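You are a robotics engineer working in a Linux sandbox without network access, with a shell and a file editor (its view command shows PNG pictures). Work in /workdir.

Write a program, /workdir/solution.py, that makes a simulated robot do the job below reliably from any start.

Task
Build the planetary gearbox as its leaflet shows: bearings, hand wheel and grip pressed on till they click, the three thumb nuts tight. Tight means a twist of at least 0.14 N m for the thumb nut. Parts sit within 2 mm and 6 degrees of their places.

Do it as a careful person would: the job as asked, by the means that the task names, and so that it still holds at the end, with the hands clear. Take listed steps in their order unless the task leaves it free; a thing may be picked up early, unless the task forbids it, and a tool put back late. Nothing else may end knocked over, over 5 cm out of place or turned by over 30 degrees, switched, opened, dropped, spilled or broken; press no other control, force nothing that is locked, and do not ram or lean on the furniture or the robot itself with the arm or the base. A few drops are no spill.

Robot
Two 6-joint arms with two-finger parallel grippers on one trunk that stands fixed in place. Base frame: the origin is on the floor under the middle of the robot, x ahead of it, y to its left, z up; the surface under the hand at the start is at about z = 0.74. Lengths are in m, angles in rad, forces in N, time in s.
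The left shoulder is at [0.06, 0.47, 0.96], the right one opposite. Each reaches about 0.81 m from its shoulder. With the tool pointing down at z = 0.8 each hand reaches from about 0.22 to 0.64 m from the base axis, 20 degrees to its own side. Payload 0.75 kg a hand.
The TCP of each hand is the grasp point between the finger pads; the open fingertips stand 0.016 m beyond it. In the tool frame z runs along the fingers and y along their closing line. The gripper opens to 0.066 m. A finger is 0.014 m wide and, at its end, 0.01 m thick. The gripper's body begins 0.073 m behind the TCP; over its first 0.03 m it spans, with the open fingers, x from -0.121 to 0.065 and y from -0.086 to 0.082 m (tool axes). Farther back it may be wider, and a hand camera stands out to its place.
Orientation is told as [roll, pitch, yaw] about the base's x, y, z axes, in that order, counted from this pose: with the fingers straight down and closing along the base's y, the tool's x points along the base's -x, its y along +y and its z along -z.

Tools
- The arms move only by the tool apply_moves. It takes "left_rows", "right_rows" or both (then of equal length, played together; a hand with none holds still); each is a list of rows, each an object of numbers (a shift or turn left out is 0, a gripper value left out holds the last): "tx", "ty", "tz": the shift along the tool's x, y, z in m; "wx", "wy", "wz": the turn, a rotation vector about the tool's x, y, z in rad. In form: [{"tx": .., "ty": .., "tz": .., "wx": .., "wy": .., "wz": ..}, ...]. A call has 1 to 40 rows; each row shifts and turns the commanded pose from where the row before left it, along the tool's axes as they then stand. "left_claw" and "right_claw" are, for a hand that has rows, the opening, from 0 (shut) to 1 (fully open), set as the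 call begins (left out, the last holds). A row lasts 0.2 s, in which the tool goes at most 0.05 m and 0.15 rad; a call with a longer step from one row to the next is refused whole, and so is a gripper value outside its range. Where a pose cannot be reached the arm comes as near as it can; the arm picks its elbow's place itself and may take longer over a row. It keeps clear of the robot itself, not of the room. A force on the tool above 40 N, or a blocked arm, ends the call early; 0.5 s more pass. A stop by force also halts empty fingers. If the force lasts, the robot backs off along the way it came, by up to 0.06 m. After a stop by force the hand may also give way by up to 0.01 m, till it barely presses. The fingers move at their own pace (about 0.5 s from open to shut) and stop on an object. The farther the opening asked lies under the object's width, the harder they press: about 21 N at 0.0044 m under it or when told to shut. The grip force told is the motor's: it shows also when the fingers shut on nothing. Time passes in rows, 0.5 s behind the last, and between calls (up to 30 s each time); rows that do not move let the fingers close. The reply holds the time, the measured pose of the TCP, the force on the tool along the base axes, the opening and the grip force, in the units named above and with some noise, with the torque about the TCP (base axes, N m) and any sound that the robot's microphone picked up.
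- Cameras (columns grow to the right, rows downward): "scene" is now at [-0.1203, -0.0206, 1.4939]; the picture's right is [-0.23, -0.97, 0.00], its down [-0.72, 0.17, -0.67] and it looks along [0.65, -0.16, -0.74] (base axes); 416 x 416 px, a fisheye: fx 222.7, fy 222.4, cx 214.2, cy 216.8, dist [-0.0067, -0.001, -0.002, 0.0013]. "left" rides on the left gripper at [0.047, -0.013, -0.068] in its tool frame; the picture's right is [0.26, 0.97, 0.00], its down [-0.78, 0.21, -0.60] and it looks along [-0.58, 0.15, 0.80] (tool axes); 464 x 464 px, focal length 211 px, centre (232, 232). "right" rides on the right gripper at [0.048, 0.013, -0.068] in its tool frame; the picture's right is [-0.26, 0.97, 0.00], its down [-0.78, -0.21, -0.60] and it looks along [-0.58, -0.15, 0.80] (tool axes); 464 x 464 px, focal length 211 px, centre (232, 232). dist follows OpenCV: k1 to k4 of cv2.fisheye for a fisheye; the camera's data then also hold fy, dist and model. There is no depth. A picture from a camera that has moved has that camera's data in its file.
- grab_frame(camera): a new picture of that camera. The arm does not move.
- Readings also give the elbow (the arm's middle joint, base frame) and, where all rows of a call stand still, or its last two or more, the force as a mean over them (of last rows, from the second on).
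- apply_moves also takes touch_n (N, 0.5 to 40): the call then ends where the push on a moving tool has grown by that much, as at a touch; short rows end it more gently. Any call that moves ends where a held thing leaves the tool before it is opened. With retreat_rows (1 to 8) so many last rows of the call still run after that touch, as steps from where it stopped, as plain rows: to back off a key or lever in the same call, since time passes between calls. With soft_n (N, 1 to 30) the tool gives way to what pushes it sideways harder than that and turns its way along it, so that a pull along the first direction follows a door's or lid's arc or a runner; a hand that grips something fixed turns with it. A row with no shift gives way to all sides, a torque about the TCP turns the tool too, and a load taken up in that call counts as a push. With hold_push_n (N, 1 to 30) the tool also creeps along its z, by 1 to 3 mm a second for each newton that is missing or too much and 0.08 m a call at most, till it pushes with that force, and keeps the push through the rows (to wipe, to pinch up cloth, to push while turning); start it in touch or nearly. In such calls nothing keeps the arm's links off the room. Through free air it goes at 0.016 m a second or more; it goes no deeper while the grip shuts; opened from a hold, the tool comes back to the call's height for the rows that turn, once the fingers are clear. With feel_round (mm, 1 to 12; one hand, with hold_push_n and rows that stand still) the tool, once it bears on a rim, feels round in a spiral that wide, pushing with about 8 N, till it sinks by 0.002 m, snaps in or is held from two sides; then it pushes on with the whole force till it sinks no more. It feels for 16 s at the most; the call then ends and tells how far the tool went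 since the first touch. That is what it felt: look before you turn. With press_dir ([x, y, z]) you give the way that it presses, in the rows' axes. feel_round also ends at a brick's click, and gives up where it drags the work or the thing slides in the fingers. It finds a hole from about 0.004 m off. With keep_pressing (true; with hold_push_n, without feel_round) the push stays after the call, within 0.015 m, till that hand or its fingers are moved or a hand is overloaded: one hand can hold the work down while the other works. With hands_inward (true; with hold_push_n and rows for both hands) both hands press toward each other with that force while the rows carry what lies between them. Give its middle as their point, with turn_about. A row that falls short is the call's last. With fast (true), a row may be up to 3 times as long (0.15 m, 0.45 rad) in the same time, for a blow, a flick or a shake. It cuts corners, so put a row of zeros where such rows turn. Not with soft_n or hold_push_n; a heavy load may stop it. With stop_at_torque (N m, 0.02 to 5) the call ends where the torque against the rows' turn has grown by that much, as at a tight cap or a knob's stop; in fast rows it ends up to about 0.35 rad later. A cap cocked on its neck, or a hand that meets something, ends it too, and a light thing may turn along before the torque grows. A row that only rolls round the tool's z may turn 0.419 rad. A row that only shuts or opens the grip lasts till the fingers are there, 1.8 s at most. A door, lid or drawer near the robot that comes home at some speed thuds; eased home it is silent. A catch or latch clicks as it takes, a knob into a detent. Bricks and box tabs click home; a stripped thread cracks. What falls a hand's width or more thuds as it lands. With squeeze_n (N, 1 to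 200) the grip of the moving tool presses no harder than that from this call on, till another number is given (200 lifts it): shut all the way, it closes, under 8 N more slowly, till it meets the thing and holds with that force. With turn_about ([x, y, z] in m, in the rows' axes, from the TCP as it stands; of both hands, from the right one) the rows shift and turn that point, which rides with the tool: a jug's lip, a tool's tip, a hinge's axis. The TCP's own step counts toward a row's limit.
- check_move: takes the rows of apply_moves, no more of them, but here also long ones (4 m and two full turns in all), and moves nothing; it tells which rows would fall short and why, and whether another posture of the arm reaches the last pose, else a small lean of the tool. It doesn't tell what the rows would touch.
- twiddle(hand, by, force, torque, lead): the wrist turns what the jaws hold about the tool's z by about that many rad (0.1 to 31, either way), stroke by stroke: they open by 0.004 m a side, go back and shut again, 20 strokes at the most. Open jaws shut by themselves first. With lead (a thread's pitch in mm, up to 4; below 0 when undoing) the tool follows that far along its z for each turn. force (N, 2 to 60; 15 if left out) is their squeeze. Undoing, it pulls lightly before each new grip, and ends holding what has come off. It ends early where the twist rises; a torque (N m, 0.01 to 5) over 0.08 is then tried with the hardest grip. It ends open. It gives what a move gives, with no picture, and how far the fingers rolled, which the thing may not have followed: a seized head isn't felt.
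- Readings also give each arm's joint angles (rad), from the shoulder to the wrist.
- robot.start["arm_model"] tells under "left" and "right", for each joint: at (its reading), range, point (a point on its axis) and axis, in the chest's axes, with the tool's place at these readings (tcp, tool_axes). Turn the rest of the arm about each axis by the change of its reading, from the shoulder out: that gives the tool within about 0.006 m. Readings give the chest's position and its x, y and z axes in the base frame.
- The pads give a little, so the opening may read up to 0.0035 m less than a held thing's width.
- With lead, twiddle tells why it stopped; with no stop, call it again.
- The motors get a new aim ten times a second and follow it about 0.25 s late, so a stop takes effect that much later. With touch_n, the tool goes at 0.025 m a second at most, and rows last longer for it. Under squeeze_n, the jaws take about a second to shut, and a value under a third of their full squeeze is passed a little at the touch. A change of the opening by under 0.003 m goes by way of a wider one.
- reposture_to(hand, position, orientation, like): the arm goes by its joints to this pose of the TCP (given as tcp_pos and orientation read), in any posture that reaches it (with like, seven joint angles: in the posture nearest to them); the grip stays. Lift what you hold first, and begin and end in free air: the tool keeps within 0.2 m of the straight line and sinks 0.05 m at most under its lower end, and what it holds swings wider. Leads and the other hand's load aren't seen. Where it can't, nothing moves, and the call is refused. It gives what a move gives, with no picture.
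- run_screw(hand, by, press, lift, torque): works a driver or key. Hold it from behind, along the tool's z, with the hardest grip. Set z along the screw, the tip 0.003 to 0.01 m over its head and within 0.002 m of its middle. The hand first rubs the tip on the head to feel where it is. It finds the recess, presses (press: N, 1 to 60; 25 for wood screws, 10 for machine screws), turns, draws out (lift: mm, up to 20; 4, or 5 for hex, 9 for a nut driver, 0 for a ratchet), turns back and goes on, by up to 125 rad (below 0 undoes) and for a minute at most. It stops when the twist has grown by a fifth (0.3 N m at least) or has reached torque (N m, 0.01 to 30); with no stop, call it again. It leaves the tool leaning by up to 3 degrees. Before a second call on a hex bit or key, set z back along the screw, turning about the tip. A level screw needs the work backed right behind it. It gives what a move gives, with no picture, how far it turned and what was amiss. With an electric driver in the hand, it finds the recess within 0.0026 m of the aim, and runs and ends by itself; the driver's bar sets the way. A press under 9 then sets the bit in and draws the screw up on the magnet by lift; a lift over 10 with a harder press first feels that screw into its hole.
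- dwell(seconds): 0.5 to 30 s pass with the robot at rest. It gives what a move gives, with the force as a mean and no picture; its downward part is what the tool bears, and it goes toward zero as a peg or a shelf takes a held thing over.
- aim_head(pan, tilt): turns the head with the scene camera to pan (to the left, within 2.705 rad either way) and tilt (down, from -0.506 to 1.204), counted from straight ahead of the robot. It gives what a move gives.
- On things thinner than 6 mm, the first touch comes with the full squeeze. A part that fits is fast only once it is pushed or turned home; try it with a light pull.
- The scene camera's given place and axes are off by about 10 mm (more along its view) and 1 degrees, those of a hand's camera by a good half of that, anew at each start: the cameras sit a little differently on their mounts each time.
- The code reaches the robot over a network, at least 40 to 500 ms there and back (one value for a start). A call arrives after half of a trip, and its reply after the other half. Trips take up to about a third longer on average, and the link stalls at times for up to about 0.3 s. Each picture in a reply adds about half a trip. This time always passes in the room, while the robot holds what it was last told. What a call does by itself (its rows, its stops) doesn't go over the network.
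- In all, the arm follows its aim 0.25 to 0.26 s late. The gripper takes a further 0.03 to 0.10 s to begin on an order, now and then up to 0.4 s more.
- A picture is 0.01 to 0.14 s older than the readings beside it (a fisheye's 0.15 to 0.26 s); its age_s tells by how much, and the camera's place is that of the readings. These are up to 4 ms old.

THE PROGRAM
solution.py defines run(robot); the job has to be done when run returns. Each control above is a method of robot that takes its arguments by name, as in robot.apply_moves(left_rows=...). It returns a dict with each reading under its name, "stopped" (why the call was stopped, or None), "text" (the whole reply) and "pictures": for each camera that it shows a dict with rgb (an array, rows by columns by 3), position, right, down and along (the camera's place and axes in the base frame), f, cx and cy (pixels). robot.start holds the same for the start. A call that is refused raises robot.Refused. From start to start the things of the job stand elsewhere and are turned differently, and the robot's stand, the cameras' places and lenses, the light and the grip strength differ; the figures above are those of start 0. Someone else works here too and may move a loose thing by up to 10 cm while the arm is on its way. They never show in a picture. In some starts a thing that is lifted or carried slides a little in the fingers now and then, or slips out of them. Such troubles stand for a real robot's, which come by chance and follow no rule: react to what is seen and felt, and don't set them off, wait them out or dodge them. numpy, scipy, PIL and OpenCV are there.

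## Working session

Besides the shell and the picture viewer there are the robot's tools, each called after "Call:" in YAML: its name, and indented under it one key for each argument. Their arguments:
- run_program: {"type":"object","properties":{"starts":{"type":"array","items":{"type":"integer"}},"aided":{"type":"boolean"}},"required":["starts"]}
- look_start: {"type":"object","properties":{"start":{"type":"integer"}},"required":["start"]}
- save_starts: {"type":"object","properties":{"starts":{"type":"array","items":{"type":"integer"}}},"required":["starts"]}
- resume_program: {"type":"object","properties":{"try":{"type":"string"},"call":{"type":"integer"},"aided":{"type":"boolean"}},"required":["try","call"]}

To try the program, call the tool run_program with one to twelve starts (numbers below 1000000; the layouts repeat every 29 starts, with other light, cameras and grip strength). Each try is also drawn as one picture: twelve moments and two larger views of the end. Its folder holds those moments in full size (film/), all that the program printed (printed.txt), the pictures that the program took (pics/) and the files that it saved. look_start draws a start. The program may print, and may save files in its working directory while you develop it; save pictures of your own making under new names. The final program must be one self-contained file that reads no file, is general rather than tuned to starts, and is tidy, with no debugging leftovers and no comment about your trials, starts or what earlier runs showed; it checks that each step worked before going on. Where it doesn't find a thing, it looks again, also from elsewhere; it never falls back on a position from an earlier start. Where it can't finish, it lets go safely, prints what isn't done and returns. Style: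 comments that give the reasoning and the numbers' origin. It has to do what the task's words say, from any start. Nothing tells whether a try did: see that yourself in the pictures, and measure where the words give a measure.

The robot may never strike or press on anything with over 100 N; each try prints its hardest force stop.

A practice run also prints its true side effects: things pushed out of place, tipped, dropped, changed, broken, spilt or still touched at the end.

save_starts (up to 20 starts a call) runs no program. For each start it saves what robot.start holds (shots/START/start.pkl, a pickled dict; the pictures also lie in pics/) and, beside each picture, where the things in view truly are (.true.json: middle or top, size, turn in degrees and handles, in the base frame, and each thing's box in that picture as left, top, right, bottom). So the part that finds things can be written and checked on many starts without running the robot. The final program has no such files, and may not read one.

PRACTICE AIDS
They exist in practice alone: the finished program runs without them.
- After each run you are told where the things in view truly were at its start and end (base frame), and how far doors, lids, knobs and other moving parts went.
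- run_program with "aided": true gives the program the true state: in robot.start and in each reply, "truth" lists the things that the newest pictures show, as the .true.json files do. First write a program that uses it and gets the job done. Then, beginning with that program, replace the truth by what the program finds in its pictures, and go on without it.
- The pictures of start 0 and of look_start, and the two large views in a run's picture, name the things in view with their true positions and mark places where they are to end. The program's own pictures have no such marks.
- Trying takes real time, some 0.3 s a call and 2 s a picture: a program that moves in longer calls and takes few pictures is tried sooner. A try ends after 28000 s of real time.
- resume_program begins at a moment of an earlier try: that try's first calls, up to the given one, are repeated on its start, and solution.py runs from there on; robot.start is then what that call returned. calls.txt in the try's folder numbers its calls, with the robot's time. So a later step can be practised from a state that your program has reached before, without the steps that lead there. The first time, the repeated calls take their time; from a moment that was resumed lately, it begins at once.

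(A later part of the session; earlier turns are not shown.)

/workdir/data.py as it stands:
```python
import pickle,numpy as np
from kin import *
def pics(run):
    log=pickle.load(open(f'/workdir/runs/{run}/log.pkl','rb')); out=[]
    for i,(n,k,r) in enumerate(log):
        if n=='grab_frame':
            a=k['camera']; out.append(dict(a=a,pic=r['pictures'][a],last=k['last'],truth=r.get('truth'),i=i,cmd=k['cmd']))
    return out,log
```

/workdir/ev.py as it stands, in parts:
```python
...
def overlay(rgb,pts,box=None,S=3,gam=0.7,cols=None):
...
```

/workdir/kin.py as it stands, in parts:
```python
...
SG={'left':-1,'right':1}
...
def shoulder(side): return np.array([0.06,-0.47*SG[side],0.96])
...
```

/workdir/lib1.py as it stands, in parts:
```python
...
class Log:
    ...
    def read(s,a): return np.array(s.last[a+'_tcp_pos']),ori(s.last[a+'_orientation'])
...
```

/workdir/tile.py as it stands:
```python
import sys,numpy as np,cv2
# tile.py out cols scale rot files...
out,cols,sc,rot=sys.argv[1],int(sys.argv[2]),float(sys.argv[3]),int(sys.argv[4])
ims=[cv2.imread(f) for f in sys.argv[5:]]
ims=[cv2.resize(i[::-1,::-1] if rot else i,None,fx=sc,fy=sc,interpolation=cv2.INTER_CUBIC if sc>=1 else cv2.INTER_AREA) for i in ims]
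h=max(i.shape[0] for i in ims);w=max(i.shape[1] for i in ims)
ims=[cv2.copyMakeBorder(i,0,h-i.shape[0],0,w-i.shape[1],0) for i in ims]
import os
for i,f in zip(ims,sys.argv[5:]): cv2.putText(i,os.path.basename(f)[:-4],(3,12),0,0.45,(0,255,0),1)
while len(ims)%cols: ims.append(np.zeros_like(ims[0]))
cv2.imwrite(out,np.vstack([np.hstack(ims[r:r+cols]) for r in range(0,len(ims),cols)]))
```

View /workdir/v/a.png

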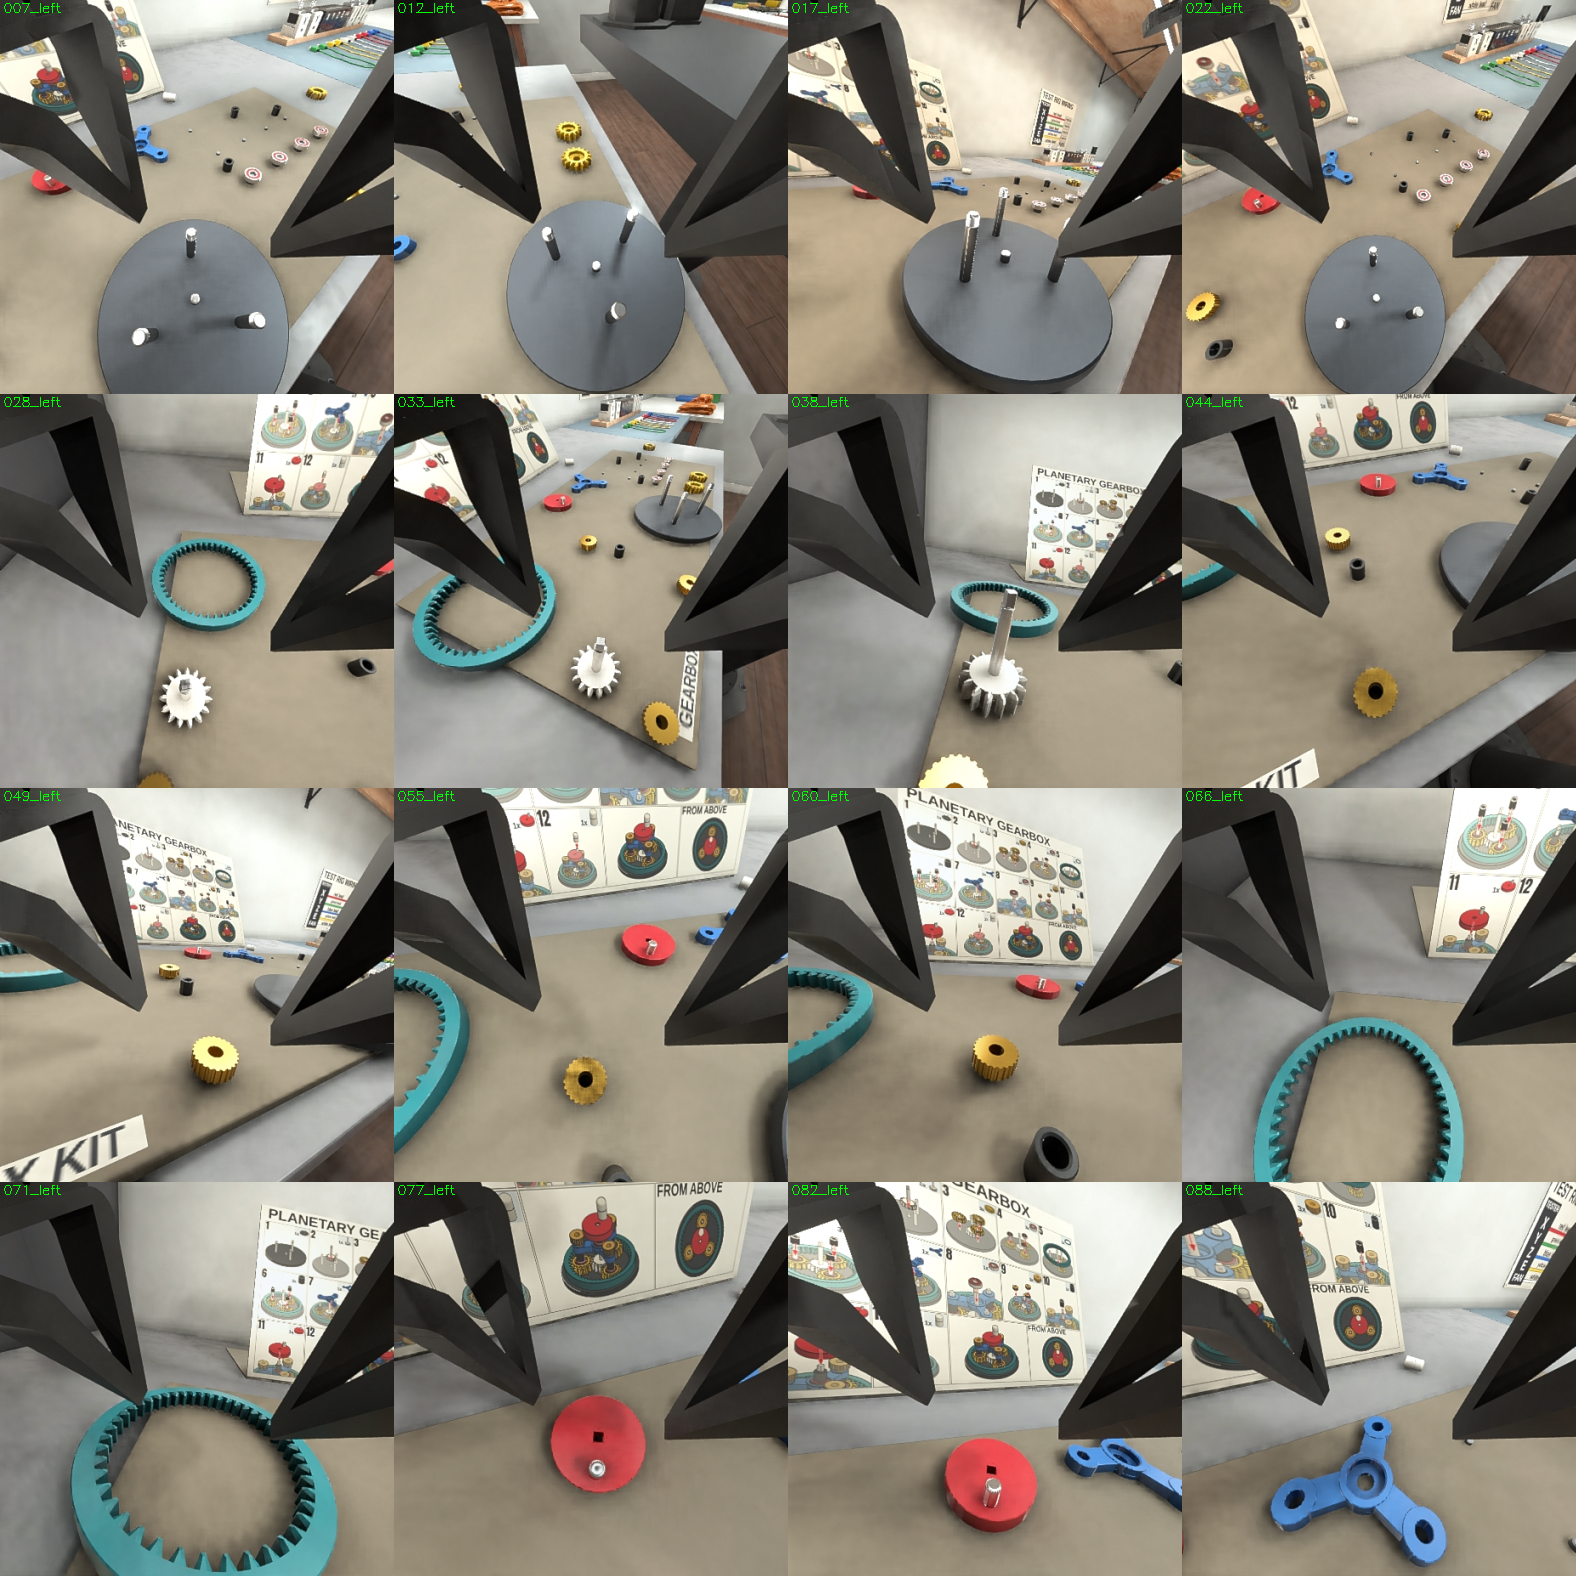

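```bash
cd /workdir; python3 tile.py v/a.png 3 1.0 1 $(ls runs/007_start0/pics/*_right.png | sed -n '2,10p')
```

```text
(no output)
```

View /workdir/v/a.png

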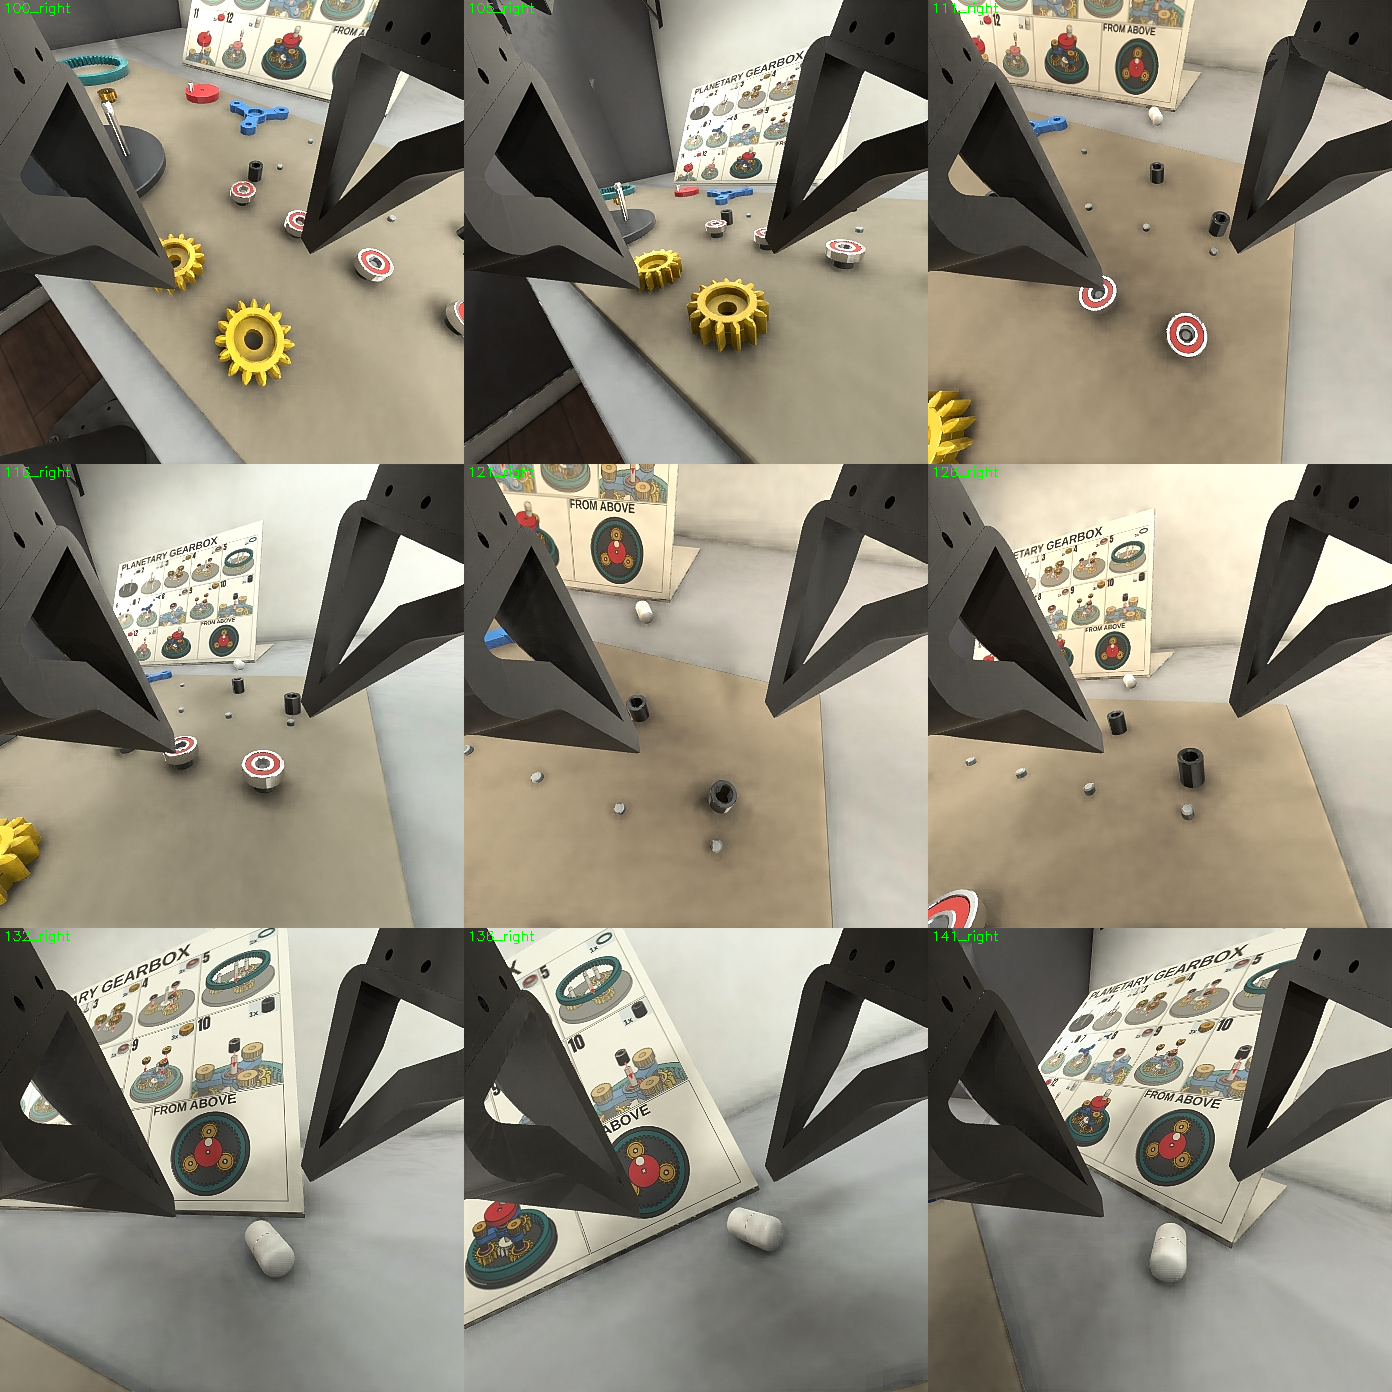

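```bash
cd /workdir; cat > an5.py <<'E'
import pickle,json,glob,numpy as np
from kin import *
np.set_printoptions(precision=3,suppress=True,linewidth=200)
d=pickle.load(open('shots/0/start.pkl','rb'))
print([ (j['range']) for j in d['arm_model']['left']['joints']] if 'joints' in d['arm_model']['left'] else d['arm_model']['left'])
print(d.keys(), d['pictures']['scene'].keys())
for i in range(20):
    T={}
    for f in glob.glob(f'shots/{i}/pics/*.true.json'):
        for t in json.load(open(f))['things']: T[(t['name'],tuple(t['centre']))]=t
    T=list(T.values())
    b=[t for t in T if t['name']=='gearbox base'][0]; c=np.array(b['centre'][:2])
    P=[c+.0375*np.array([np.cos(a),np.sin(a)]) for a in np.radians(b['yaw']+90+120*np.arange(3))]
    D=lambda p:np.array([np.hypot(*(p-shoulder(a)[:2])) for a in SG])
    print(i,c,b['foot_top_z'][0],D(c),'posts',np.array([D(p).min() for p in P]),len(T),[(t['name'][:6],t['tilt'],round(D(np.array(t['centre'][:2])).min(),2)) for t in T if (t['tilt']>3 or D(np.array(t['centre'][:2])).min()>.63) and t['size'][0]<.14])
E
python3 an5.py
```

```text
{'at': [0.53774, 0.1302, 0.0, 1.43588, 0.00017, 1.5879, 0.53564], 'range': [[-3.05433, 3.05433], [-1.81514, 1.22173], [0.0, 0.0], [0.03491, 3.10669], [-3.05433, 3.05433], [-1.8326, 2.19911], [-3.05433, 3.05433]], 'point': [[0.06, 0.47, -0.0481], [0.06, 0.47, 0.0], [0.06, 0.47, 0.0], [0.1442, 0.4198, 0.2897], [0.3159, 0.3173, 0.2907], [0.4018, 0.2661, 0.2911], [0.4007, 0.2668, 0.1864]], 'axis': [[0.0, 0.0, -1.0], [0.5122, 0.8588, 0.0], [0.0, 0.0, 0.0], [0.5122, 0.8588, 0.0], [-0.8588, 0.5122, -0.0047], [0.5122, 0.8588, -0.0002], [0.0108, -0.0063, 0.9999]], 'slides': [False, False, False, False, False, False, False], 'tcp': [0.3997, 0.2674, 0.0914], 'tool_axes': [[-0.9999, 0.0014, 0.01], [0.0015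, 1.0, 0.0062], [-0.01, 0.0063, -0.9999]]}
dict_keys(['stopped', 'text', 'time', 'left_tcp_pos', 'left_orientation', 'left_ft_force', 'left_ft_torque', 'left_grip_width', 'left_grip_force', 'left_joint angles', 'left_elbow', 'right_tcp_pos', 'right_orientation', 'right_ft_force', 'right_ft_torque', 'right_grip_width', 'right_grip_force', 'right_joint angles', 'right_elbow', 'chest position', 'chest axes', 'head pan, tilt', 'pictures', 'arm_model']) dict_keys(['position', 'right', 'down', 'along', 'f', 'cx', 'cy', 'fy', 'dist', 'model', 'age_s', 'rgb'])
0 [0.337 0.11 ] 0.748 [0.454 0.643] posts [0.426 0.45  0.489] 16 [('three-', 0, np.float64(0.63))]
1 [0.348 0.022] 0.748 [0.533 0.57 ] posts [0.509 0.549 0.521] 16 [('planet', 14, np.float64(0.4)), ('planet', 20, np.float64(0.33)), ('spacer', 0, np.float64(0.64)), ('thumb ', 0, np.float64(0.67))]
2 [0.402 0.216] 0.748 [0.426 0.767] posts [0.457 0.392 0.431] 16 [('sun ge', 17, np.float64(0.3)), ('three-', 0, np.float64(0.65))]
3 [0.385 0.005] 0.748 [0.567 0.576] posts [0.59  0.53  0.538] 16 [('sun ge', 20, np.float64(0.4)), ('planet', 22, np.float64(0.51)), ('planet', 16, np.float64(0.25)), ('three-', 0, np.float64(0.65))]
4 [0.435 0.055] 0.748 [0.559 0.645] posts [0.585 0.523 0.572] 16 [('planet', 16, np.float64(0.38)), ('planet', 23, np.float64(0.34)), ('three-', 0, np.float64(0.7)), ('spacer', 90, np.float64(0.5))]
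5 [0.338 0.007] 0.748 [0.54  0.552] posts [0.519 0.532 0.525] 16 [('planet', 20, np.float64(0.31)), ('spacer', 90, np.float64(0.49))]
6 [0.34  0.083] 0.748 [0.478 0.62 ] posts [0.492 0.441 0.503] 16 [('planet', 17, np.float64(0.35)), ('planet', 17, np.float64(0.47)), ('planet', 20, np.float64(0.31)), ('three-', 0, np.float64(0.67)), ('spacer', 0, np.float64(0.64)), ('spacer', 0, np.float64(0.63)), ('spacer', 0, np.float64(0.7))]
7 [0.385 0.105] 0.748 [0.489 0.66 ] posts [0.514 0.452 0.502] 16 [('planet', 15, np.float64(0.38)), ('three-', 0, np.float64(0.64)), ('spacer', 0, np.float64(0.68)), ('spacer', 0, np.float64(0.65))]
8 [ 0.394 -0.003] 0.748 [0.579 0.574] posts [0.597 0.542 0.537] 16 [('planet', 15, np.float64(0.4)), ('planet', 15, np.float64(0.29)), ('three-', 0, np.float64(0.66))]
9 [0.391 0.019] 0.748 [0.559 0.59 ] posts [0.582 0.522 0.553] 16 [('planet', 18, np.float64(0.49)), ('three-', 0, np.float64(0.66)), ('spacer', 90, np.float64(0.71))]
10 [ 0.392 -0.004] 0.748 [0.579 0.572] posts [0.594 0.541 0.535] 16 [('sun ge', 23, np.float64(0.29)), ('planet', 0, np.float64(0.64)), ('planet', 17, np.float64(0.33)), ('three-', 0, np.float64(0.66))]
11 [0.402 0.144] 0.748 [0.472 0.703] posts [0.5   0.436 0.483] 16 [('sun ge', 21, np.float64(0.22)), ('planet', 0, np.float64(0.69)), ('spacer', 0, np.float64(0.67))]
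12 [0.358 0.05 ] 0.748 [0.515 0.599] posts [0.492 0.503 0.552] 16 [('sun ge', 19, np.float64(0.35)), ('planet', 17, np.float64(0.39)), ('planet', 0, np.float64(0.69)), ('spacer', 0, np.float64(0.66)), ('spacer', 0, np.float64(0.71))]
13 [0.396 0.124] 0.748 [0.482 0.682] posts [0.51  0.447 0.492] 16 [('planet', 21, np.float64(0.32)), ('spacer', 0, np.float64(0.67))]
14 [0.435 0.155] 0.748 [0.49  0.729] posts [0.519 0.455 0.498] 16 [('planet', 0, np.float64(0.67)), ('planet', 0, np.float64(0.66)), ('spacer', 0, np.float64(0.66)), ('thumb ', 90, np.float64(0.31))]
15 [0.385 0.205] 0.748 [0.419 0.749] posts [0.449 0.385 0.427] 16 [('planet', 0, np.float64(0.65)), ('planet', 23, np.float64(0.71)), ('spacer', 0, np.float64(0.68)), ('thumb ', 10, np.float64(0.23))]
16 [0.335 0.016] 0.748 [0.531 0.558] posts [0.496 0.524 0.537] 16 [('sun ge', 20, np.float64(0.31)), ('three-', 0, np.float64(0.69))]
17 [0.447 0.038] 0.748 [0.58  0.639] posts [0.553 0.616 0.573] 16 [('three-', 0, np.float64(0.71)), ('spacer', 0, np.float64(0.66)), ('spacer', 90, np.float64(0.46)), ('spacer', 0, np.float64(0.65))]
18 [0.435 0.105] 0.748 [0.523 0.686] posts [0.551 0.487 0.534] 16 [('planet', 16, np.float64(0.41)), ('three-', 0, np.float64(0.67)), ('spacer', 0, np.float64(0.66)), ('thumb ', 0, np.float64(0.66))]
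19 [0.435 0.055] 0.748 [0.559 0.645] posts [0.585 0.523 0.572] 16 [('planet', 22, np.float64(0.56)), ('three-', 0, np.float64(0.67)), ('spacer', 0, np.float64(0.68))]
```

```bash
cd /workdir; cat fing.py | head -40; python3 kinfit.py g 2>&1 | tail -8; tail -5 runs/010_start1/calls.txt
```

```text
from data import *
from scipy.optimize import least_squares
import cv2
np.set_printoptions(precision=4,suppress=True,linewidth=200)
def nominal(a):
    s=SG[a]
    Rc=np.array([[-0.2565*s,0.9665,0],[-0.775,-0.206*s,-0.5975],[-0.5775,-0.153*s,0.802]]); u,_,v=np.linalg.svd(Rc)
    return u@v,np.array([0.0478,0.0122*s,-0.0682])
def cam(a,x):
    Rc,c=nominal(a); return Rot.from_rotvec(x[:3]).as_matrix()@Rc,c+x[3:6]
def lines(m,w,sg):
    A=np.array([m[0],sg*(w/2+m[2]),0.016]);B=np.array([-m[0],sg*(w/2+m[1]),0.016+m[7]])
    return [(A,B),(B,B+0.05*np.array([m[3],sg*m[4],-1])),(A,A+0.03*np.array([m[5],sg*m[6],-1]))]
def proj(C,P):
    X=(np.atleast_2d(P)-C[1])@C[0].T; return X[:,:2]/X[:,2:]*210.9+231.5
def dist(C,l,pts):
    a,b=proj(C,np.array(l)); d=(b-a)/np.linalg.norm(b-a); return (np.atleast_2d(pts)-a)@np.array([-d[1],d[0]])
if __name__=='__main__':
  obs=[('left',.0661,-1,(143,163),(143,185),(0,428),(0,168)),('left',.0661,1,(307,204),(299,221),(351,462),(463,295)),
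  ('left',.0259,-1,(197,176),None,(97,462),(0,214)),('left',.0259,1,(262,193),(256,207),(266,462),(376,290)),
  ('right',.0661,-1,(169,213),(177,228),(139,412),(50,284)),('right',.0661,1,(311,179),(312,195),(420,400),(463,194)),
  ('right',.0261,-1,(208,203),(214,217),(202,416),(100,280)),('right',.0261,1,(265,189),None,(351,430),(380,222))]
  def res(x):
    r=[]
    for a,w,sg,A,B,I,O in obs:
        C=cam(a,x[8:14] if a=='left' else x[14:20]); L=lines(x[:8],w,sg)
        r+=list(proj(C,L[0][0])[0]-A)
        if B: r+=list(proj(C,L[0][1])[0]-B)
        r+=[dist(C,L[1],I)[0],dist(C,L[2],O)[0]]
    return np.r_[r,x[8:11]/.01,x[14:17]/.01,x[11:14]/.005,x[17:20]/.005,x[7]/.0003]
  s=least_squares(res,np.r_[0.007,0,0,-.2,0,.2,.4,0,np.zeros(12)],x_scale=0.01)
  print(s.x[:8],s.x[8:14],s.x[14:],s.fun.round(1))
start1 l 36 g mad mrad/mm [3.35 3.44 1.33 0.36 0.33 0.43] off [ -8. -26.  24.  27. -16. -41.] tool [-0.4 -0.1  1.8  1.9 -2.4  1.3] g [-0.  4. -5.  2.  3.  0.] e  
start1 r 36 g mad mrad/mm [2.93 3.04 3.39 0.44 0.38 0.7 ] off [ -1.   7. -21.   4.  15. -18.] tool [-0.3 -0.1  0.5 -0.3 -5.2 -0.7] g [-0. -1. 11. -1. -0.  0.] e  
start5 l 35 g mad mrad/mm [2.07 3.88 1.91 0.48 0.46 0.67] off [ -8.  11.  -0.  -5.  39. -19.] tool [ 0.6  0.9  0.8 24.4 -5.2  0.7] g [ 0. -2. -9. -1. -1.  0.] e  
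start5 r 35 g mad mrad/mm [2.41 1.67 4.53 0.28 0.44 0.75] off [  7.   9.   1. -25.   7.  10.] tool [-0.4  0.2  1.3 -0.6 -3.1  0.4] g [-0. -1. -6. -1.  3.  0.] e  
start8 l 36 g mad mrad/mm [2.44 4.42 2.85 0.63 0.32 0.43] off [  5.   5.  -4. -17.   1.  -8.] tool [-0.2 -0.2 -0.6  1.9 -3.   0.3] g [-0. -1.  3.  1.  0.  0.] e  
start8 r 36 g mad mrad/mm [4.17 2.57 3.86 0.43 0.33 0.91] off [ -2. -31.  18.  32. -21. -29.] tool [ 0.   0.1  2.1 -1.4 -4.8 -1. ] g [ 0.  7. -4.  5. -2.  0.] e  
start12 l 34 g mad mrad/mm [2.73 2.87 2.99 0.45 0.54 1.01] off [ 32.  -3.  13. -75. -28.   9.] tool [-0.8 -1.1  0.9 -3.1 -0.6 -0.4] g [-0.  4. -9.  1.  7.  0.] e  
start12 r 31 g mad mrad/mm [2.36 4.35 5.8  0.32 0.46 0.39] off [-13. -11.  16.  55. -28.  49.] tool [-0.4  0.2  1.9  1.2 -6.2  1.4] g [-0.  2. -2. -2. -0.  0.] e  
8 12.4 s apply_moves
9 13.8 s apply_moves
10 14.8 s dwell
11 18.2 s apply_moves
12 19.3 s dwell
```

```bash
mkdir -p /workdir/src && cd /workdir && cat > src/a_geom.py <<'E'
import cv2
import numpy as np
from scipy.optimize import least_squares
from scipy.spatial.transform import Rotation

MM = 0.001
UP = np.array([0.0, 0.0, 1.0])


# ---------------------------------------------------------------- poses (4 x 4 matrices)

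def shift(x=0.0, y=0.0, z=0.0):
    X = np.eye(4)
    X[:3, 3] = x, y, z
    return X


def turn(axis, angle):
    """A turn about the x, y or z axis (0, 1, 2)."""
    X = np.eye(4)
    i, j = (axis + 1) % 3, (axis + 2) % 3
    X[i, i] = X[j, j] = np.cos(angle)
    X[j, i] = np.sin(angle)
    X[i, j] = -X[j, i]
    return X


def inv(X):
    Y = np.eye(4)
    Y[:3, :3] = X[:3, :3].T
    Y[:3, 3] = -X[:3, :3].T @ X[:3, 3]
    return Y


def carry(X, points):
    return points @ X[:3, :3].T + X[:3, 3]


def nudge(X, step):
    """X turned about its own origin by the rotation vector step[:3] and shifted by step[3:]."""
    Y = X.copy()
    Y[:3, :3] = cv2.Rodrigues(np.array(step[:3], float))[0] @ X[:3, :3]
    Y[:3, 3] += step[3:]
    return Y


def gap(A, B):
    """The step with which nudge takes B to A."""
    return np.r_[Rotation.from_matrix(A[:3, :3] @ B[:3, :3].T).as_rotvec(), A[:3, 3] - B[:3, 3]]


def raised(X, height):
    return shift(z=height) @ X


def wrap(angle, period=2 * np.pi):
    return (angle + period / 2) % period - period / 2


def heading(vector):
    return np.arctan2(vector[1], vector[0])


def polar(radius, angle):
    return np.stack([radius * np.cos(angle), radius * np.sin(angle)], -1)


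def tilt(X):
    return np.arccos(np.clip(X[2, 2], -1, 1))


def weights(*sigmas):
    """The information matrix of independent errors of these sizes."""
    return np.diag(1 / np.square(sigmas))


DOWN = turn(1, np.pi)  # the tool at roll = pitch = yaw = 0


# ---------------------------------------------------------------- kinematics
# Link lengths and joint ranges as robot.start["arm_model"] gives them, without its idle third joint.

UPPER_ARM, FOREARM, WRIST_TO_TCP = np.array([0.06, 0.0, 0.3]), 0.3, 0.1997
JOINT_LOW = np.array([-3.05, -1.81, 0.04, -3.05, -1.83, -3.05])
JOINT_HIGH = np.array([3.05, 1.22, 3.10, 3.05, 2.19, 3.05])


class Chain:
    """The geometry of one arm: waist, shoulder, elbow and a ball wrist."""

    def __init__(self, side):
        self.sense = {"left": -1, "right": 1}[side]
        self.shoulder = np.array([0.06, -0.47 * self.sense, 0.96])

    def frames(self, q):
        """The poses of the elbow, the wrist and the tool."""
        elbow = shift(*self.shoulder) @ turn(2, self.sense * q[0]) @ turn(1, q[1]) @ shift(*UPPER_ARM)
        wrist = elbow @ turn(1, q[2]) @ shift(z=FOREARM)
        hand = turn(2, self.sense * q[3]) @ turn(1, q[4]) @ turn(2, self.sense * q[5])
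        return elbow, wrist, wrist @ hand @ shift(z=WRIST_TO_TCP)

    def forward(self, q):
        return self.frames(q)[2]

    def inverse(self, X):
        """The elbow-up joint angles for a tool pose; one beyond reach gives the stretched arm."""
        wrist = X[:3, 3] - X[:3, 2] * WRIST_TO_TCP - self.shoulder
        upper, offset = np.linalg.norm(UPPER_ARM), np.arctan2(UPPER_ARM[0], UPPER_ARM[2])
        bend = np.arccos(np.clip((wrist @ wrist - upper ** 2 - FOREARM ** 2) / (2 * upper * FOREARM), -1, 1))
        lean = (np.arctan2(np.hypot(*wrist[:2]), wrist[2])
                - np.arctan2(FOREARM * np.sin(bend), upper + FOREARM * np.cos(bend)))
        M = (turn(2, heading(wrist)) @ turn(1, lean + bend)).T @ X
        return np.array([self.sense * heading(wrist), lean - offset, bend + offset,
                         self.sense * heading(M[:2, 2]), np.arccos(np.clip(M[2, 2], -1, 1)),
                         self.sense * np.arctan2(M[2, 1], -M[2, 0])])

    def load(self, q):
        """The levers (m) with which the arm's own weight bears on the shoulder and on the elbow."""
        elbow, wrist, tool = (np.hypot(*(X[:2, 3] - self.shoulder[:2])) for X in self.frames(q))
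        hand = 0.6 * wrist + 0.4 * tool
        return 0.5 * (elbow + hand), hand - elbow
E
cat > src/c_vision.py <<'E'


# ---------------------------------------------------------------- pictures and the fit of a shape to their edges

FOCAL, CENTRE, SIZE = 210.9, 231.5, 464  # hand cameras; the centre counted from the first pixel's middle


def pixels(points):
    """Where points given in a hand camera's frame appear."""
    return points[..., :2] / np.maximum(points[..., 2:], 0.004) * FOCAL + CENTRE


def sample(image, uv):
    uv = np.asarray(uv, np.float32)
    flat = uv.reshape(1, -1, 2) if uv.ndim < 3 else uv
    values = cv2.remap(image, flat[..., 0], flat[..., 1], cv2.INTER_LINEAR)
    return values.reshape(uv.shape[:-1] + image.shape[2:])


class Shape:
    """Edge points of a thing, with upright solid or hollow cylinders that may hide them. Built in mm."""

    def __init__(self):
        self.points, self.tangents, self.tags = np.zeros((0, 3)), np.zeros((0, 3)), np.zeros(0, int)
        self.limbs, self.solids, self.count = [], [], 0

    def add(self, points, tangents):
        self.points = np.vstack([self.points, np.asarray(points) * MM])
        self.tangents = np.vstack([self.tangents, tangents])
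        self.tags = np.r_[self.tags, np.full(len(points), self.count)]
        self.count += 1

    def line(self, a, b, n):
        a, b = np.array(a, float), np.array(b, float)
        self.add(a + np.outer((np.arange(n) + 0.5) / n, b - a), np.tile((b - a) / np.linalg.norm(b - a), (n, 1)))

    def circle(self, radius, z, n, at=(0, 0)):
        angle = np.arange(n) * 2 * np.pi / n
        self.add(np.c_[polar(radius, angle) + at, np.full(n, z)], np.c_[polar(1, angle + np.pi / 2), np.zeros(n)])

    def limb(self, radius, low, high, n, at=(0, 0)):
        """The two lines along which a cylinder's side turns away from the eye."""
        self.limbs.append((np.array(at) * MM, radius * MM, (low + (high - low) * (np.arange(n) + 0.5) / n) * MM,
                           self.count))
        self.count += 1

    def solid(self, radius, low, high, bore=0, at=(0, 0)):
        self.solids.append(np.array([*at, low, high, radius, bore]) * MM)

    def edges(self, eye):
        points, tangents, tags = [self.points], [self.tangents], [self.tags]
        for at, radius, heights, tag in self.limbs:
            spread = np.arccos(min(1.0, radius / np.linalg.norm(eye[:2] - at)))
            for side in (-1, 1):
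                foot = at + polar(radius, heading(eye[:2] - at) + side * spread)
                points.append(np.c_[np.tile(foot, (len(heights), 1)), heights])
                tangents.append(np.tile(-side * UP, (len(heights), 1)))
                tags.append(np.full(len(heights), tag))
        return np.vstack(points), np.vstack(tangents), np.concatenate(tags)

    def hides(self, points, eye):
        """Which points' rays to the eye pass through a solid (shrunk by 0.1 mm, to spare its own edges)."""
        if not self.solids:
            return np.zeros(len(points), bool)
        x, y, low, high, radius, bore = np.array(self.solids).T
        ray = (eye - points)[:, :, None] + 1e-9
        ends = (low + 0.1 * MM - points[:, 2:]) / ray[:, 2], (high - 0.1 * MM - points[:, 2:]) / ray[:, 2]
        enter, leave = np.clip(np.minimum(*ends), 0, 1), np.clip(np.maximum(*ends), 0, 1)
        x, y = points[:, :1] - x, points[:, 1:2] - y
        closest = np.clip(-(x * ray[:, 0] + y * ray[:, 1]) / (ray[:, 0] ** 2 + ray[:, 1] ** 2), enter, leave)
        first, least, last = (np.hypot(x + t * ray[:, 0], y + t * ray[:, 1]) for t in (enter, closest, leave))
        return ((leave > enter) & (least < radius - 0.05 * MM) & (np.maximum(first, last) > bore + 0.05 * MM)).any(1)


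class Fit:
    """A fitted pose, the information that the picture gave about it, and the share of edges that agree."""

    def __init__(self, pose, information, share, seen):
        self.pose, self.information, self.share, self.seen = pose, information, share, seen


class Picture:
    """A hand camera's picture, with the camera's pose and a mask of what the fingers cover."""

    def __init__(self, rgb, camera, covered):
        self.rgb, self.camera, self.covered = rgb, camera, covered
        self.smooth = cv2.GaussianBlur(rgb.astype(np.float32), (0, 0), 0.6)
        self.slope = [cv2.Scharr(self.smooth, -1, *order) / 32 for order in ((1, 0), (0, 1))]

    def project(self, points):
        return pixels(carry(inv(self.camera), points))

    def clear(self, uv):
        index = np.clip(np.round(uv).astype(int), 0, SIZE - 1)
        return (np.abs(uv - CENTRE) < CENTRE - 4).all(-1) & (self.covered[index[..., 1], index[..., 0]] == 0)

    def trace(self, X, points, tangents):
        """The pixels of a shape's edge points and the edges' normals there."""
        uv = self.project(carry(X, points))
        along = self.project(carry(X, points + 0.1 * MM * tangents)) - uv
        along /= np.linalg.norm(along, axis=1, keepdims=True) + 1e-12
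        return uv, np.c_[-along[:, 1], along[:, 0]]

    def visible(self, shape, X, others=()):
        """The edge points that neither the shape itself, the others (shape, pose) nor the fingers hide."""
        eye = self.camera[:3, 3]
        points, tangents, tags = shape.edges(carry(inv(X), eye))
        world = carry(X, points)
        keep = self.clear(self.project(world))
        for other, Y in ((shape, X), *others):
            keep[keep] = ~other.hides(carry(inv(Y), world[keep]), carry(inv(Y), eye))
        return points[keep], tangents[keep], tags[keep]

    def seek(self, uv, normals, reach, colour=None):
        """The offset to the likeliest edge along each normal, and its weight (0 where there is none).

        With a colour, only edges across which that mix of red, green and blue rises count."""
        steps = np.arange(-reach - 1, reach + 1.1, 0.5)
        path = uv[:, None] + steps[:, None] * normals[:, None]
        change = sample(self.slope[0], path) * normals[:, None, :1] + sample(self.slope[1], path) * normals[:, None, 1:]
        size = np.sqrt(np.square(change).mean(2)) if colour is None else np.maximum(change @ colour, 0)
        inner = size[:, 2:-2]
        peak = (inner >= size[:, 1:-3]) & (inner > size[:, 3:-1]) & (inner > 2.5)  # 2.5: above the grain
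        score = peak * inner / (inner + 12) * np.exp(-0.5 * (steps[2:-2] / (0.55 * reach)) ** 2)
        best, row = score.argmax(1) + 2, np.arange(len(uv))
        before, top, after = size[row, best - 2], size[row, best], size[row, best + 2]
        fine = np.clip(0.5 * (before - after) / np.minimum(before - 2 * top + after, -1e-6), -0.6, 0.6)
        return steps[best] + fine, np.where(score.max(1) > 0, top / (top + 12), 0)

    def fit(self, shape, X, trust, reaches=(6, 4, 3, 2, 2), others=(), colour=None, guess=None):
        """Draw the shape from X onto the picture's edges; trust is the information behind guess (X if None)."""
        guess = X if guess is None else guess
        for reach in reaches:
            points, tangents, _ = self.visible(shape, X, others)
            if len(points) < 8:
                return Fit(X, np.zeros((6, 6)), 0.0, 0)
            uv, normals = self.trace(X, points, tangents)
            offset, strength = self.seek(uv, normals, reach, colour)
            found = uv + offset[:, None] * normals
            for _ in range(3):
                uv, normals = self.trace(X, points, tangents)
                miss = ((found - uv) * normals).sum(1)
                J = self.sensitivity(X, points, normals)
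                weight = strength / (1 + (miss / (0.28 * reach)) ** 2) / 0.4 ** 2  # an edge is good to 0.4 px
                information = J.T @ (J * weight[:, None])
                X = nudge(X, np.linalg.solve(information + trust, J.T @ (weight * miss) + trust @ gap(guess, X)))
        return Fit(X, information, np.mean((np.abs(miss) < 0.8) & (strength > 0)), len(points))

    def sensitivity(self, X, points, normals):
        """How far each edge point's pixel moves along its normal for each part of a nudge of X."""
        world = carry(X, points)
        local = carry(inv(self.camera), world)
        push = np.c_[normals, -(normals * local[:, :2]).sum(1) / local[:, 2]] * FOCAL / local[:, 2:]
        push = push @ self.camera[:3, :3].T
        return np.c_[np.cross(world - X[:3, 3], push), push]


# ---------------------------------------------------------------- the fingers as their camera sees them
# Measured in pictures at several openings: the tip is an edge from x = -0.7 to 9.3 mm at z = 16 mm, and the
# two outlines that show run back from its ends with these slopes.

TIP_NEAR, TIP_FAR = np.array([9.3, 0.5, 16]), np.array([-0.7, 0, 16])
RUN_NEAR, RUN_FAR = np.array([0.1674, 0.519, -1]), np.array([-0.3612, 0.0984, -1])
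BRIGHT = np.ones(3) / 3


def finger_shape(width):
    shape = Shape()
    for side in (-1, 1):
        mirror, half = np.array([1, side, 1]), np.array([0, width / MM / 2, 0])
        for a, b, n in ((TIP_NEAR + 0.2 * (TIP_FAR - TIP_NEAR), TIP_NEAR + 0.8 * (TIP_FAR - TIP_NEAR), 4),
                        (TIP_FAR + 2 * RUN_FAR, TIP_FAR + 46 * RUN_FAR, 24),
                        (TIP_NEAR + 19 * RUN_NEAR, TIP_NEAR + 2 * RUN_NEAR, 14)):
            shape.line(*[(end + half) * mirror for end in (a, b)[::side]], n)
    return shape


def finger_mask(mount, width, margin=3):
    blade = [TIP_NEAR, TIP_FAR, TIP_FAR + 70 * RUN_FAR, TIP_NEAR + 50 * RUN_NEAR, (17.6, 3, -34), (-26, 40, -54)]
    root = [(16, 3, -22), (16, 22, -16), (17, 45, -30), (19, 50, -54), (19, 4, -54), (-26, 50, -54), (-26, 7, -54)]
    mask = np.zeros((SIZE, SIZE), np.uint8)
    for side in (-1, 1):
        for corners in (blade, root):
            corners = (np.array(corners) * MM + [0, width / 2, 0]) * [1, side, 1]
            cv2.fillConvexPoly(mask, cv2.convexHull(np.round(pixels(carry(inv(mount), corners))).astype(np.int32)), 1)
    return cv2.dilate(mask, np.ones((2 * margin + 1,) * 2, np.uint8))


def sight_fingers(rgb, mount, width):
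    """The tool's pose in a picture whose camera is put at the given mount; it may be 15 mm off."""
    picture, shape = Picture(rgb, mount, np.zeros((SIZE, SIZE), np.uint8)), finger_shape(width)
    slope = [cv2.GaussianBlur(part.mean(2), (0, 0), 2) for part in picture.slope]
    shifts = np.mgrid[-15:15.1:1.5, -15:15.1:1.5, -15:15.1:1.5].reshape(3, -1).T * MM
    _, normals = picture.trace(np.eye(4), shape.points, shape.tangents)
    uv = picture.project(shape.points + shifts[:, None])
    score = np.clip(sample(slope[0], uv) * normals[:, 0] + sample(slope[1], uv) * normals[:, 1], -5, 10).sum(1)
    return picture.fit(shape, shift(*shifts[score.argmax()]), weights(0.012, 0.012, 0.012, 0.01, 0.01, 0.01),
                       (8, 5, 3, 2), colour=BRIGHT, guess=np.eye(4))
E
cat > t1.py <<'E'
import pickle
exec(open('src/a_geom.py').read()+open('src/c_vision.py').read())
np.set_printoptions(precision=2,suppress=True,linewidth=200)
import kin
for a in('left','right'):
  c=Chain(a)
  for i in range(20):
    d=pickle.load(open(f'shots/{i}/start.pkl','rb')); p=d['pictures'][a]
    X=np.eye(4); X[:3,:3]=Rotation.from_euler('xyz',d[a+'_orientation']).as_matrix(); X=X@DOWN; X[:3,3]=d[a+'_tcp_pos']
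    C=np.eye(4); C[:3]=np.c_[p['right'],p['down'],p['along'],p['position']]
    M=inv(X)@C
    f=sight_fingers(p['rgb'],M,d[a+'_grip_width'])
    print(a,i,M[:3,3]*1e3,gap(f.pose,np.eye(4))*1e3,round(f.share,2),f.seen,np.sqrt(np.diag(np.linalg.inv(f.information)))*1e3,abs(c.forward(c.inverse(X))-X).max()<1e-9,p['f'],abs(M[:3,:3]@M[:3,:3].T-np.eye(3)).max())
E
python3 t1.py
```

```text
left 0 [ 47.84 -12.01 -69.16] [ 1.5  -5.21  3.54  3.32 -4.61 -1.25] 1.0 84 [2.23 3.12 1.67 0.04 0.05 0.12] True 210.9 6.330655466945997e-05
left 1 [ 48.18 -12.77 -69.02] [12.26 -2.93  3.94 -0.32  2.2   8.5 ] 1.0 84 [2.76 4.06 2.   0.06 0.05 0.17] True 210.9 0.00012352042972485489
left 2 [ 47.59 -11.92 -68.88] [ -9.3  -10.47   7.25   7.4    1.52  -0.04] 0.98 84 [2.31 3.34 1.48 0.04 0.04 0.14] True 210.9 0.00010423030954661987
left 3 [ 47.19 -13.07 -68.64] [13.77 -4.72  3.71 -4.78 -3.96  9.22] 0.95 84 [2.79 4.16 2.2  0.06 0.06 0.17] True 210.9 4.447683242658762e-05
left 4 [ 47.28 -12.81 -68.7 ] [-3.47  4.9   9.79 -5.56  0.61  8.27] 0.94 84 [3.28 4.68 2.4  0.06 0.06 0.18] True 210.9 0.0001104314836263363
left 5 [ 47.25 -13.31 -68.81] [16.57  5.03  0.39 -3.14  2.16  5.99] 1.0 84 [2.78 3.99 2.08 0.06 0.05 0.17] True 210.9 8.367445222008924e-05
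left 6 [ 47.62 -12.16 -68.96] [ 6.78 -8.56 -3.74  0.03 -4.42 -5.94] 0.98 84 [2.43 3.26 1.91 0.04 0.05 0.12] True 210.9 0.00013073173720334896
left 7 [ 47.48 -11.84 -68.9 ] [ 0.94 -5.49  4.85 -1.63  1.78  9.53] 0.99 84 [2.57 3.74 1.88 0.05 0.05 0.16] True 210.9 0.0001937538127114724
left 8 [ 48.16 -13.06 -69.43] [ 3.89 -0.18  3.31  5.87 -4.25 -7.06] 1.0 84 [2.17 2.92 1.61 0.04 0.05 0.12] True 210.9 0.00019174253672593622
left 9 [ 47.39 -12.97 -69.04] [-3.47 -3.66  0.39  2.66  0.35 -3.47] 0.98 84 [2.38 3.31 1.71 0.05 0.05 0.14] True 210.9 0.00015881677470386268
left 10 [ 46.98 -12.24 -69.11] [ 6.96 -3.85  5.55 -5.73 -5.96 10.5 ] 0.95 84 [2.81 4.24 2.29 0.06 0.06 0.17] True 210.9 0.00021903118986610348
left 11 [ 47.18 -12.62 -68.56] [ 9.33 -1.36  9.42 -6.61 -5.23  5.16] 0.89 84 [2.93 4.23 2.48 0.06 0.06 0.16] True 210.9 0.00012016682079502044
left 12 [ 47.83 -12.45 -69.16] [ 0.69 -2.33 -1.9  -5.25  6.22  5.39] 0.93 84 [2.96 4.24 2.37 0.07 0.06 0.18] True 210.9 0.00013612346034697076
left 13 [ 48.19 -13.01 -68.66] [-5.48 -8.65 -3.58  6.5  -0.24 -2.16] 0.96 84 [2.41 3.49 1.63 0.04 0.05 0.14] True 210.9 0.00011544577218247024
left 14 [ 47.96 -12.99 -68.81] [14.18 -5.59 -0.67 -1.16 -3.1  -6.9 ] 0.99 84 [2.33 3.23 2.   0.05 0.05 0.12] True 210.9 0.00014672942841481945
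left 15 [ 47.16 -11.98 -68.84] [  8.37   0.14  12.94   5.39   1.64 -12.87] 0.96 84 [2.19 3.07 1.58 0.04 0.05 0.12] True 210.9 0.0001269928345697391
left 16 [ 47.68 -12.74 -68.91] [-2.   -3.11  2.68  1.38  0.22 -2.99] 0.99 84 [2.35 3.28 1.77 0.05 0.05 0.13] True 210.9 0.00014428950324885115
left 17 [ 48.22 -12.67 -69.38] [-7.78  4.21 11.85  2.01  2.96  1.8 ] 0.92 84 [2.75 3.71 1.94 0.06 0.05 0.16] True 210.9 6.316115136389852e-05
left 18 [ 47.91 -12.76 -69.01] [-0.67  0.58 18.23 -7.84  3.4   6.41] 0.99 84 [3.17 4.57 2.72 0.07 0.06 0.19] True 210.9 0.00011412706746371888
left 19 [ 47.07 -12.89 -69.31] [ 3.18 -3.12 -0.73 -0.97 -0.28 -4.59] 0.98 84 [2.24 3.12 1.85 0.05 0.05 0.13] True 210.9 0.00015242558194239475
right 0 [ 47.77  11.79 -67.58] [  5.8   -9.19 -13.33  -3.01  -6.15   7.59] 0.98 84 [2.56 3.65 2.05 0.06 0.05 0.16] True 210.9 7.829269256884837e-05
right 1 [ 47.04  12.65 -67.56] [ -5.77   5.18 -13.21  -1.26   1.4    0.98] 1.0 84 [2.41 3.28 1.91 0.05 0.05 0.13] True 210.9 0.00011796729976865095
right 2 [ 47.87  12.13 -67.42] [ 2.87 -0.08  4.93  2.91  1.52  0.31] 0.93 84 [2.87 3.55 1.91 0.04 0.06 0.13] True 210.9 0.00012890543670240895
right 3 [ 47.88  12.7  -67.66] [ -1.32  -8.31 -10.1    1.96  -2.34  -1.82] 1.0 84 [2.24 3.1  1.78 0.05 0.04 0.13] True 210.9 0.00013373319390655447
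right 4 [ 47.55  12.88 -67.79] [ 9.09 -0.97 25.4  -4.24  1.47  6.04] 0.93 84 [3.01 4.09 2.16 0.06 0.06 0.18] True 210.9 0.00016895708728248415
right 5 [ 47.55  13.19 -67.69] [-7.31 -5.18 11.26 -2.26  3.09 -4.14] 0.96 84 [2.49 3.28 2.03 0.05 0.05 0.12] True 210.9 0.00017961407200739465
right 6 [ 48.05  12.38 -67.88] [-6.63  7.9  -2.31  6.33  1.21 -8.35] 0.99 84 [2.17 2.75 1.55 0.04 0.04 0.11] True 210.9 0.00015166181047687743
right 7 [ 47.91  12.19 -67.57] [-8.52 -3.34 -8.02 -4.34  8.09 -1.4 ] 0.99 84 [2.5  3.43 2.14 0.05 0.06 0.12] True 210.9 0.00018227929536918097
right 8 [ 46.75  12.82 -67.87] [ -8.48 -10.98 -11.45  -5.52   2.88   4.24] 0.99 84 [2.55 3.63 2.09 0.05 0.05 0.14] True 210.9 0.00013416025469115134
right 9 [ 47.38  13.18 -67.7 ] [ 2.21 -6.69 23.73 -0.36  5.62 -4.87] 0.88 84 [2.69 3.4  1.9  0.05 0.05 0.15] True 210.9 0.000127879092369957
right 10 [ 48.25  12.62 -67.69] [-12.73  -8.86  -1.01   0.51   7.59  -7.39] 0.99 84 [2.25 2.92 1.88 0.04 0.05 0.11] True 210.9 6.677672032696672e-05
right 11 [ 47.61  12.35 -67.8 ] [ 1.82  5.67 31.68  2.68  1.23 -4.44] 0.88 84 [2.76 3.43 1.84 0.05 0.05 0.16] True 210.9 0.0001422304202614022
right 12 [ 47.26  11.95 -67.54] [ -9.12 -10.59  -9.06   0.14  -1.85   0.7 ] 1.0 84 [2.28 3.17 1.78 0.05 0.05 0.13] True 210.9 7.981598829220893e-05
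right 13 [ 46.99  12.44 -67.67] [  8.85 -10.17  14.93  -0.01   3.93   1.6 ] 0.94 84 [2.62 3.44 1.76 0.05 0.05 0.15] True 210.9 0.00018714681008891176
right 14 [ 47.08  12.88 -67.54] [ 6.   -2.11  3.55  0.44 -2.86 -0.43] 1.0 84 [2.35 3.2  1.79 0.05 0.05 0.14] True 210.9 0.00010888111624365212
right 15 [ 48.18  12.29 -67.52] [-1.35 -7.66 -0.12 -2.54 -4.19  0.72] 1.0 84 [2.66 3.66 2.15 0.06 0.05 0.15] True 210.9 0.0001564985659305851
right 16 [ 47.37  12.89 -67.49] [-8.48  0.18 35.92  1.5   5.86 -7.21] 0.89 84 [2.53 3.12 1.75 0.04 0.05 0.14] True 210.9 8.801478918996075e-05
right 17 [ 46.71  12.09 -67.48] [ 1.25  0.9  -3.94  5.16  2.18 -7.28] 1.0 84 [2.16 2.79 1.61 0.04 0.05 0.11] True 210.9 3.480226592572114e-05
right 18 [ 46.98  12.12 -67.6 ] [-3.46 -9.33 -5.32 -1.65 -5.14 -3.26] 0.98 84 [2.53 3.4  2.16 0.06 0.05 0.15] True 210.9 5.1230558244408364e-05
right 19 [ 47.85  13.29 -67.79] [  0.06 -11.12  -1.2   -2.26   4.32  -6.98] 0.94 84 [2.22 2.98 1.98 0.04 0.05 0.11] True 210.9 0.00011724225155909165
```

```bash
cd /workdir; cat > t2.py <<'E'
import pickle
exec(open('src/a_geom.py').read()+open('src/c_vision.py').read())
from ev import overlay
out=[]
for a,i in(('right',16),('right',11),('right',14),('left',18)):
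    d=pickle.load(open(f'shots/{i}/start.pkl','rb')); p=d['pictures'][a]
    X=np.eye(4); X[:3,:3]=Rotation.from_euler('xyz',d[a+'_orientation']).as_matrix(); X=X@DOWN; X[:3,3]=d[a+'_tcp_pos']
    C=np.eye(4); C[:3]=np.c_[p['right'],p['down'],p['along'],p['position']]
    M=inv(X)@C
    f=sight_fingers(p['rgb'],M,d[a+'_grip_width'])
    uv=pixels(carry(inv(M)@f.pose,finger_shape(d[a+'_grip_width']).points))
    out.append(overlay(p['rgb'],[uv],(0,150,464,464),1.7,.6))
cv2.imwrite('v/a.png',np.vstack([np.hstack(out[:2]),np.hstack(out[2:])]))
E
python3 t2.py
```

```text
(no output)
```

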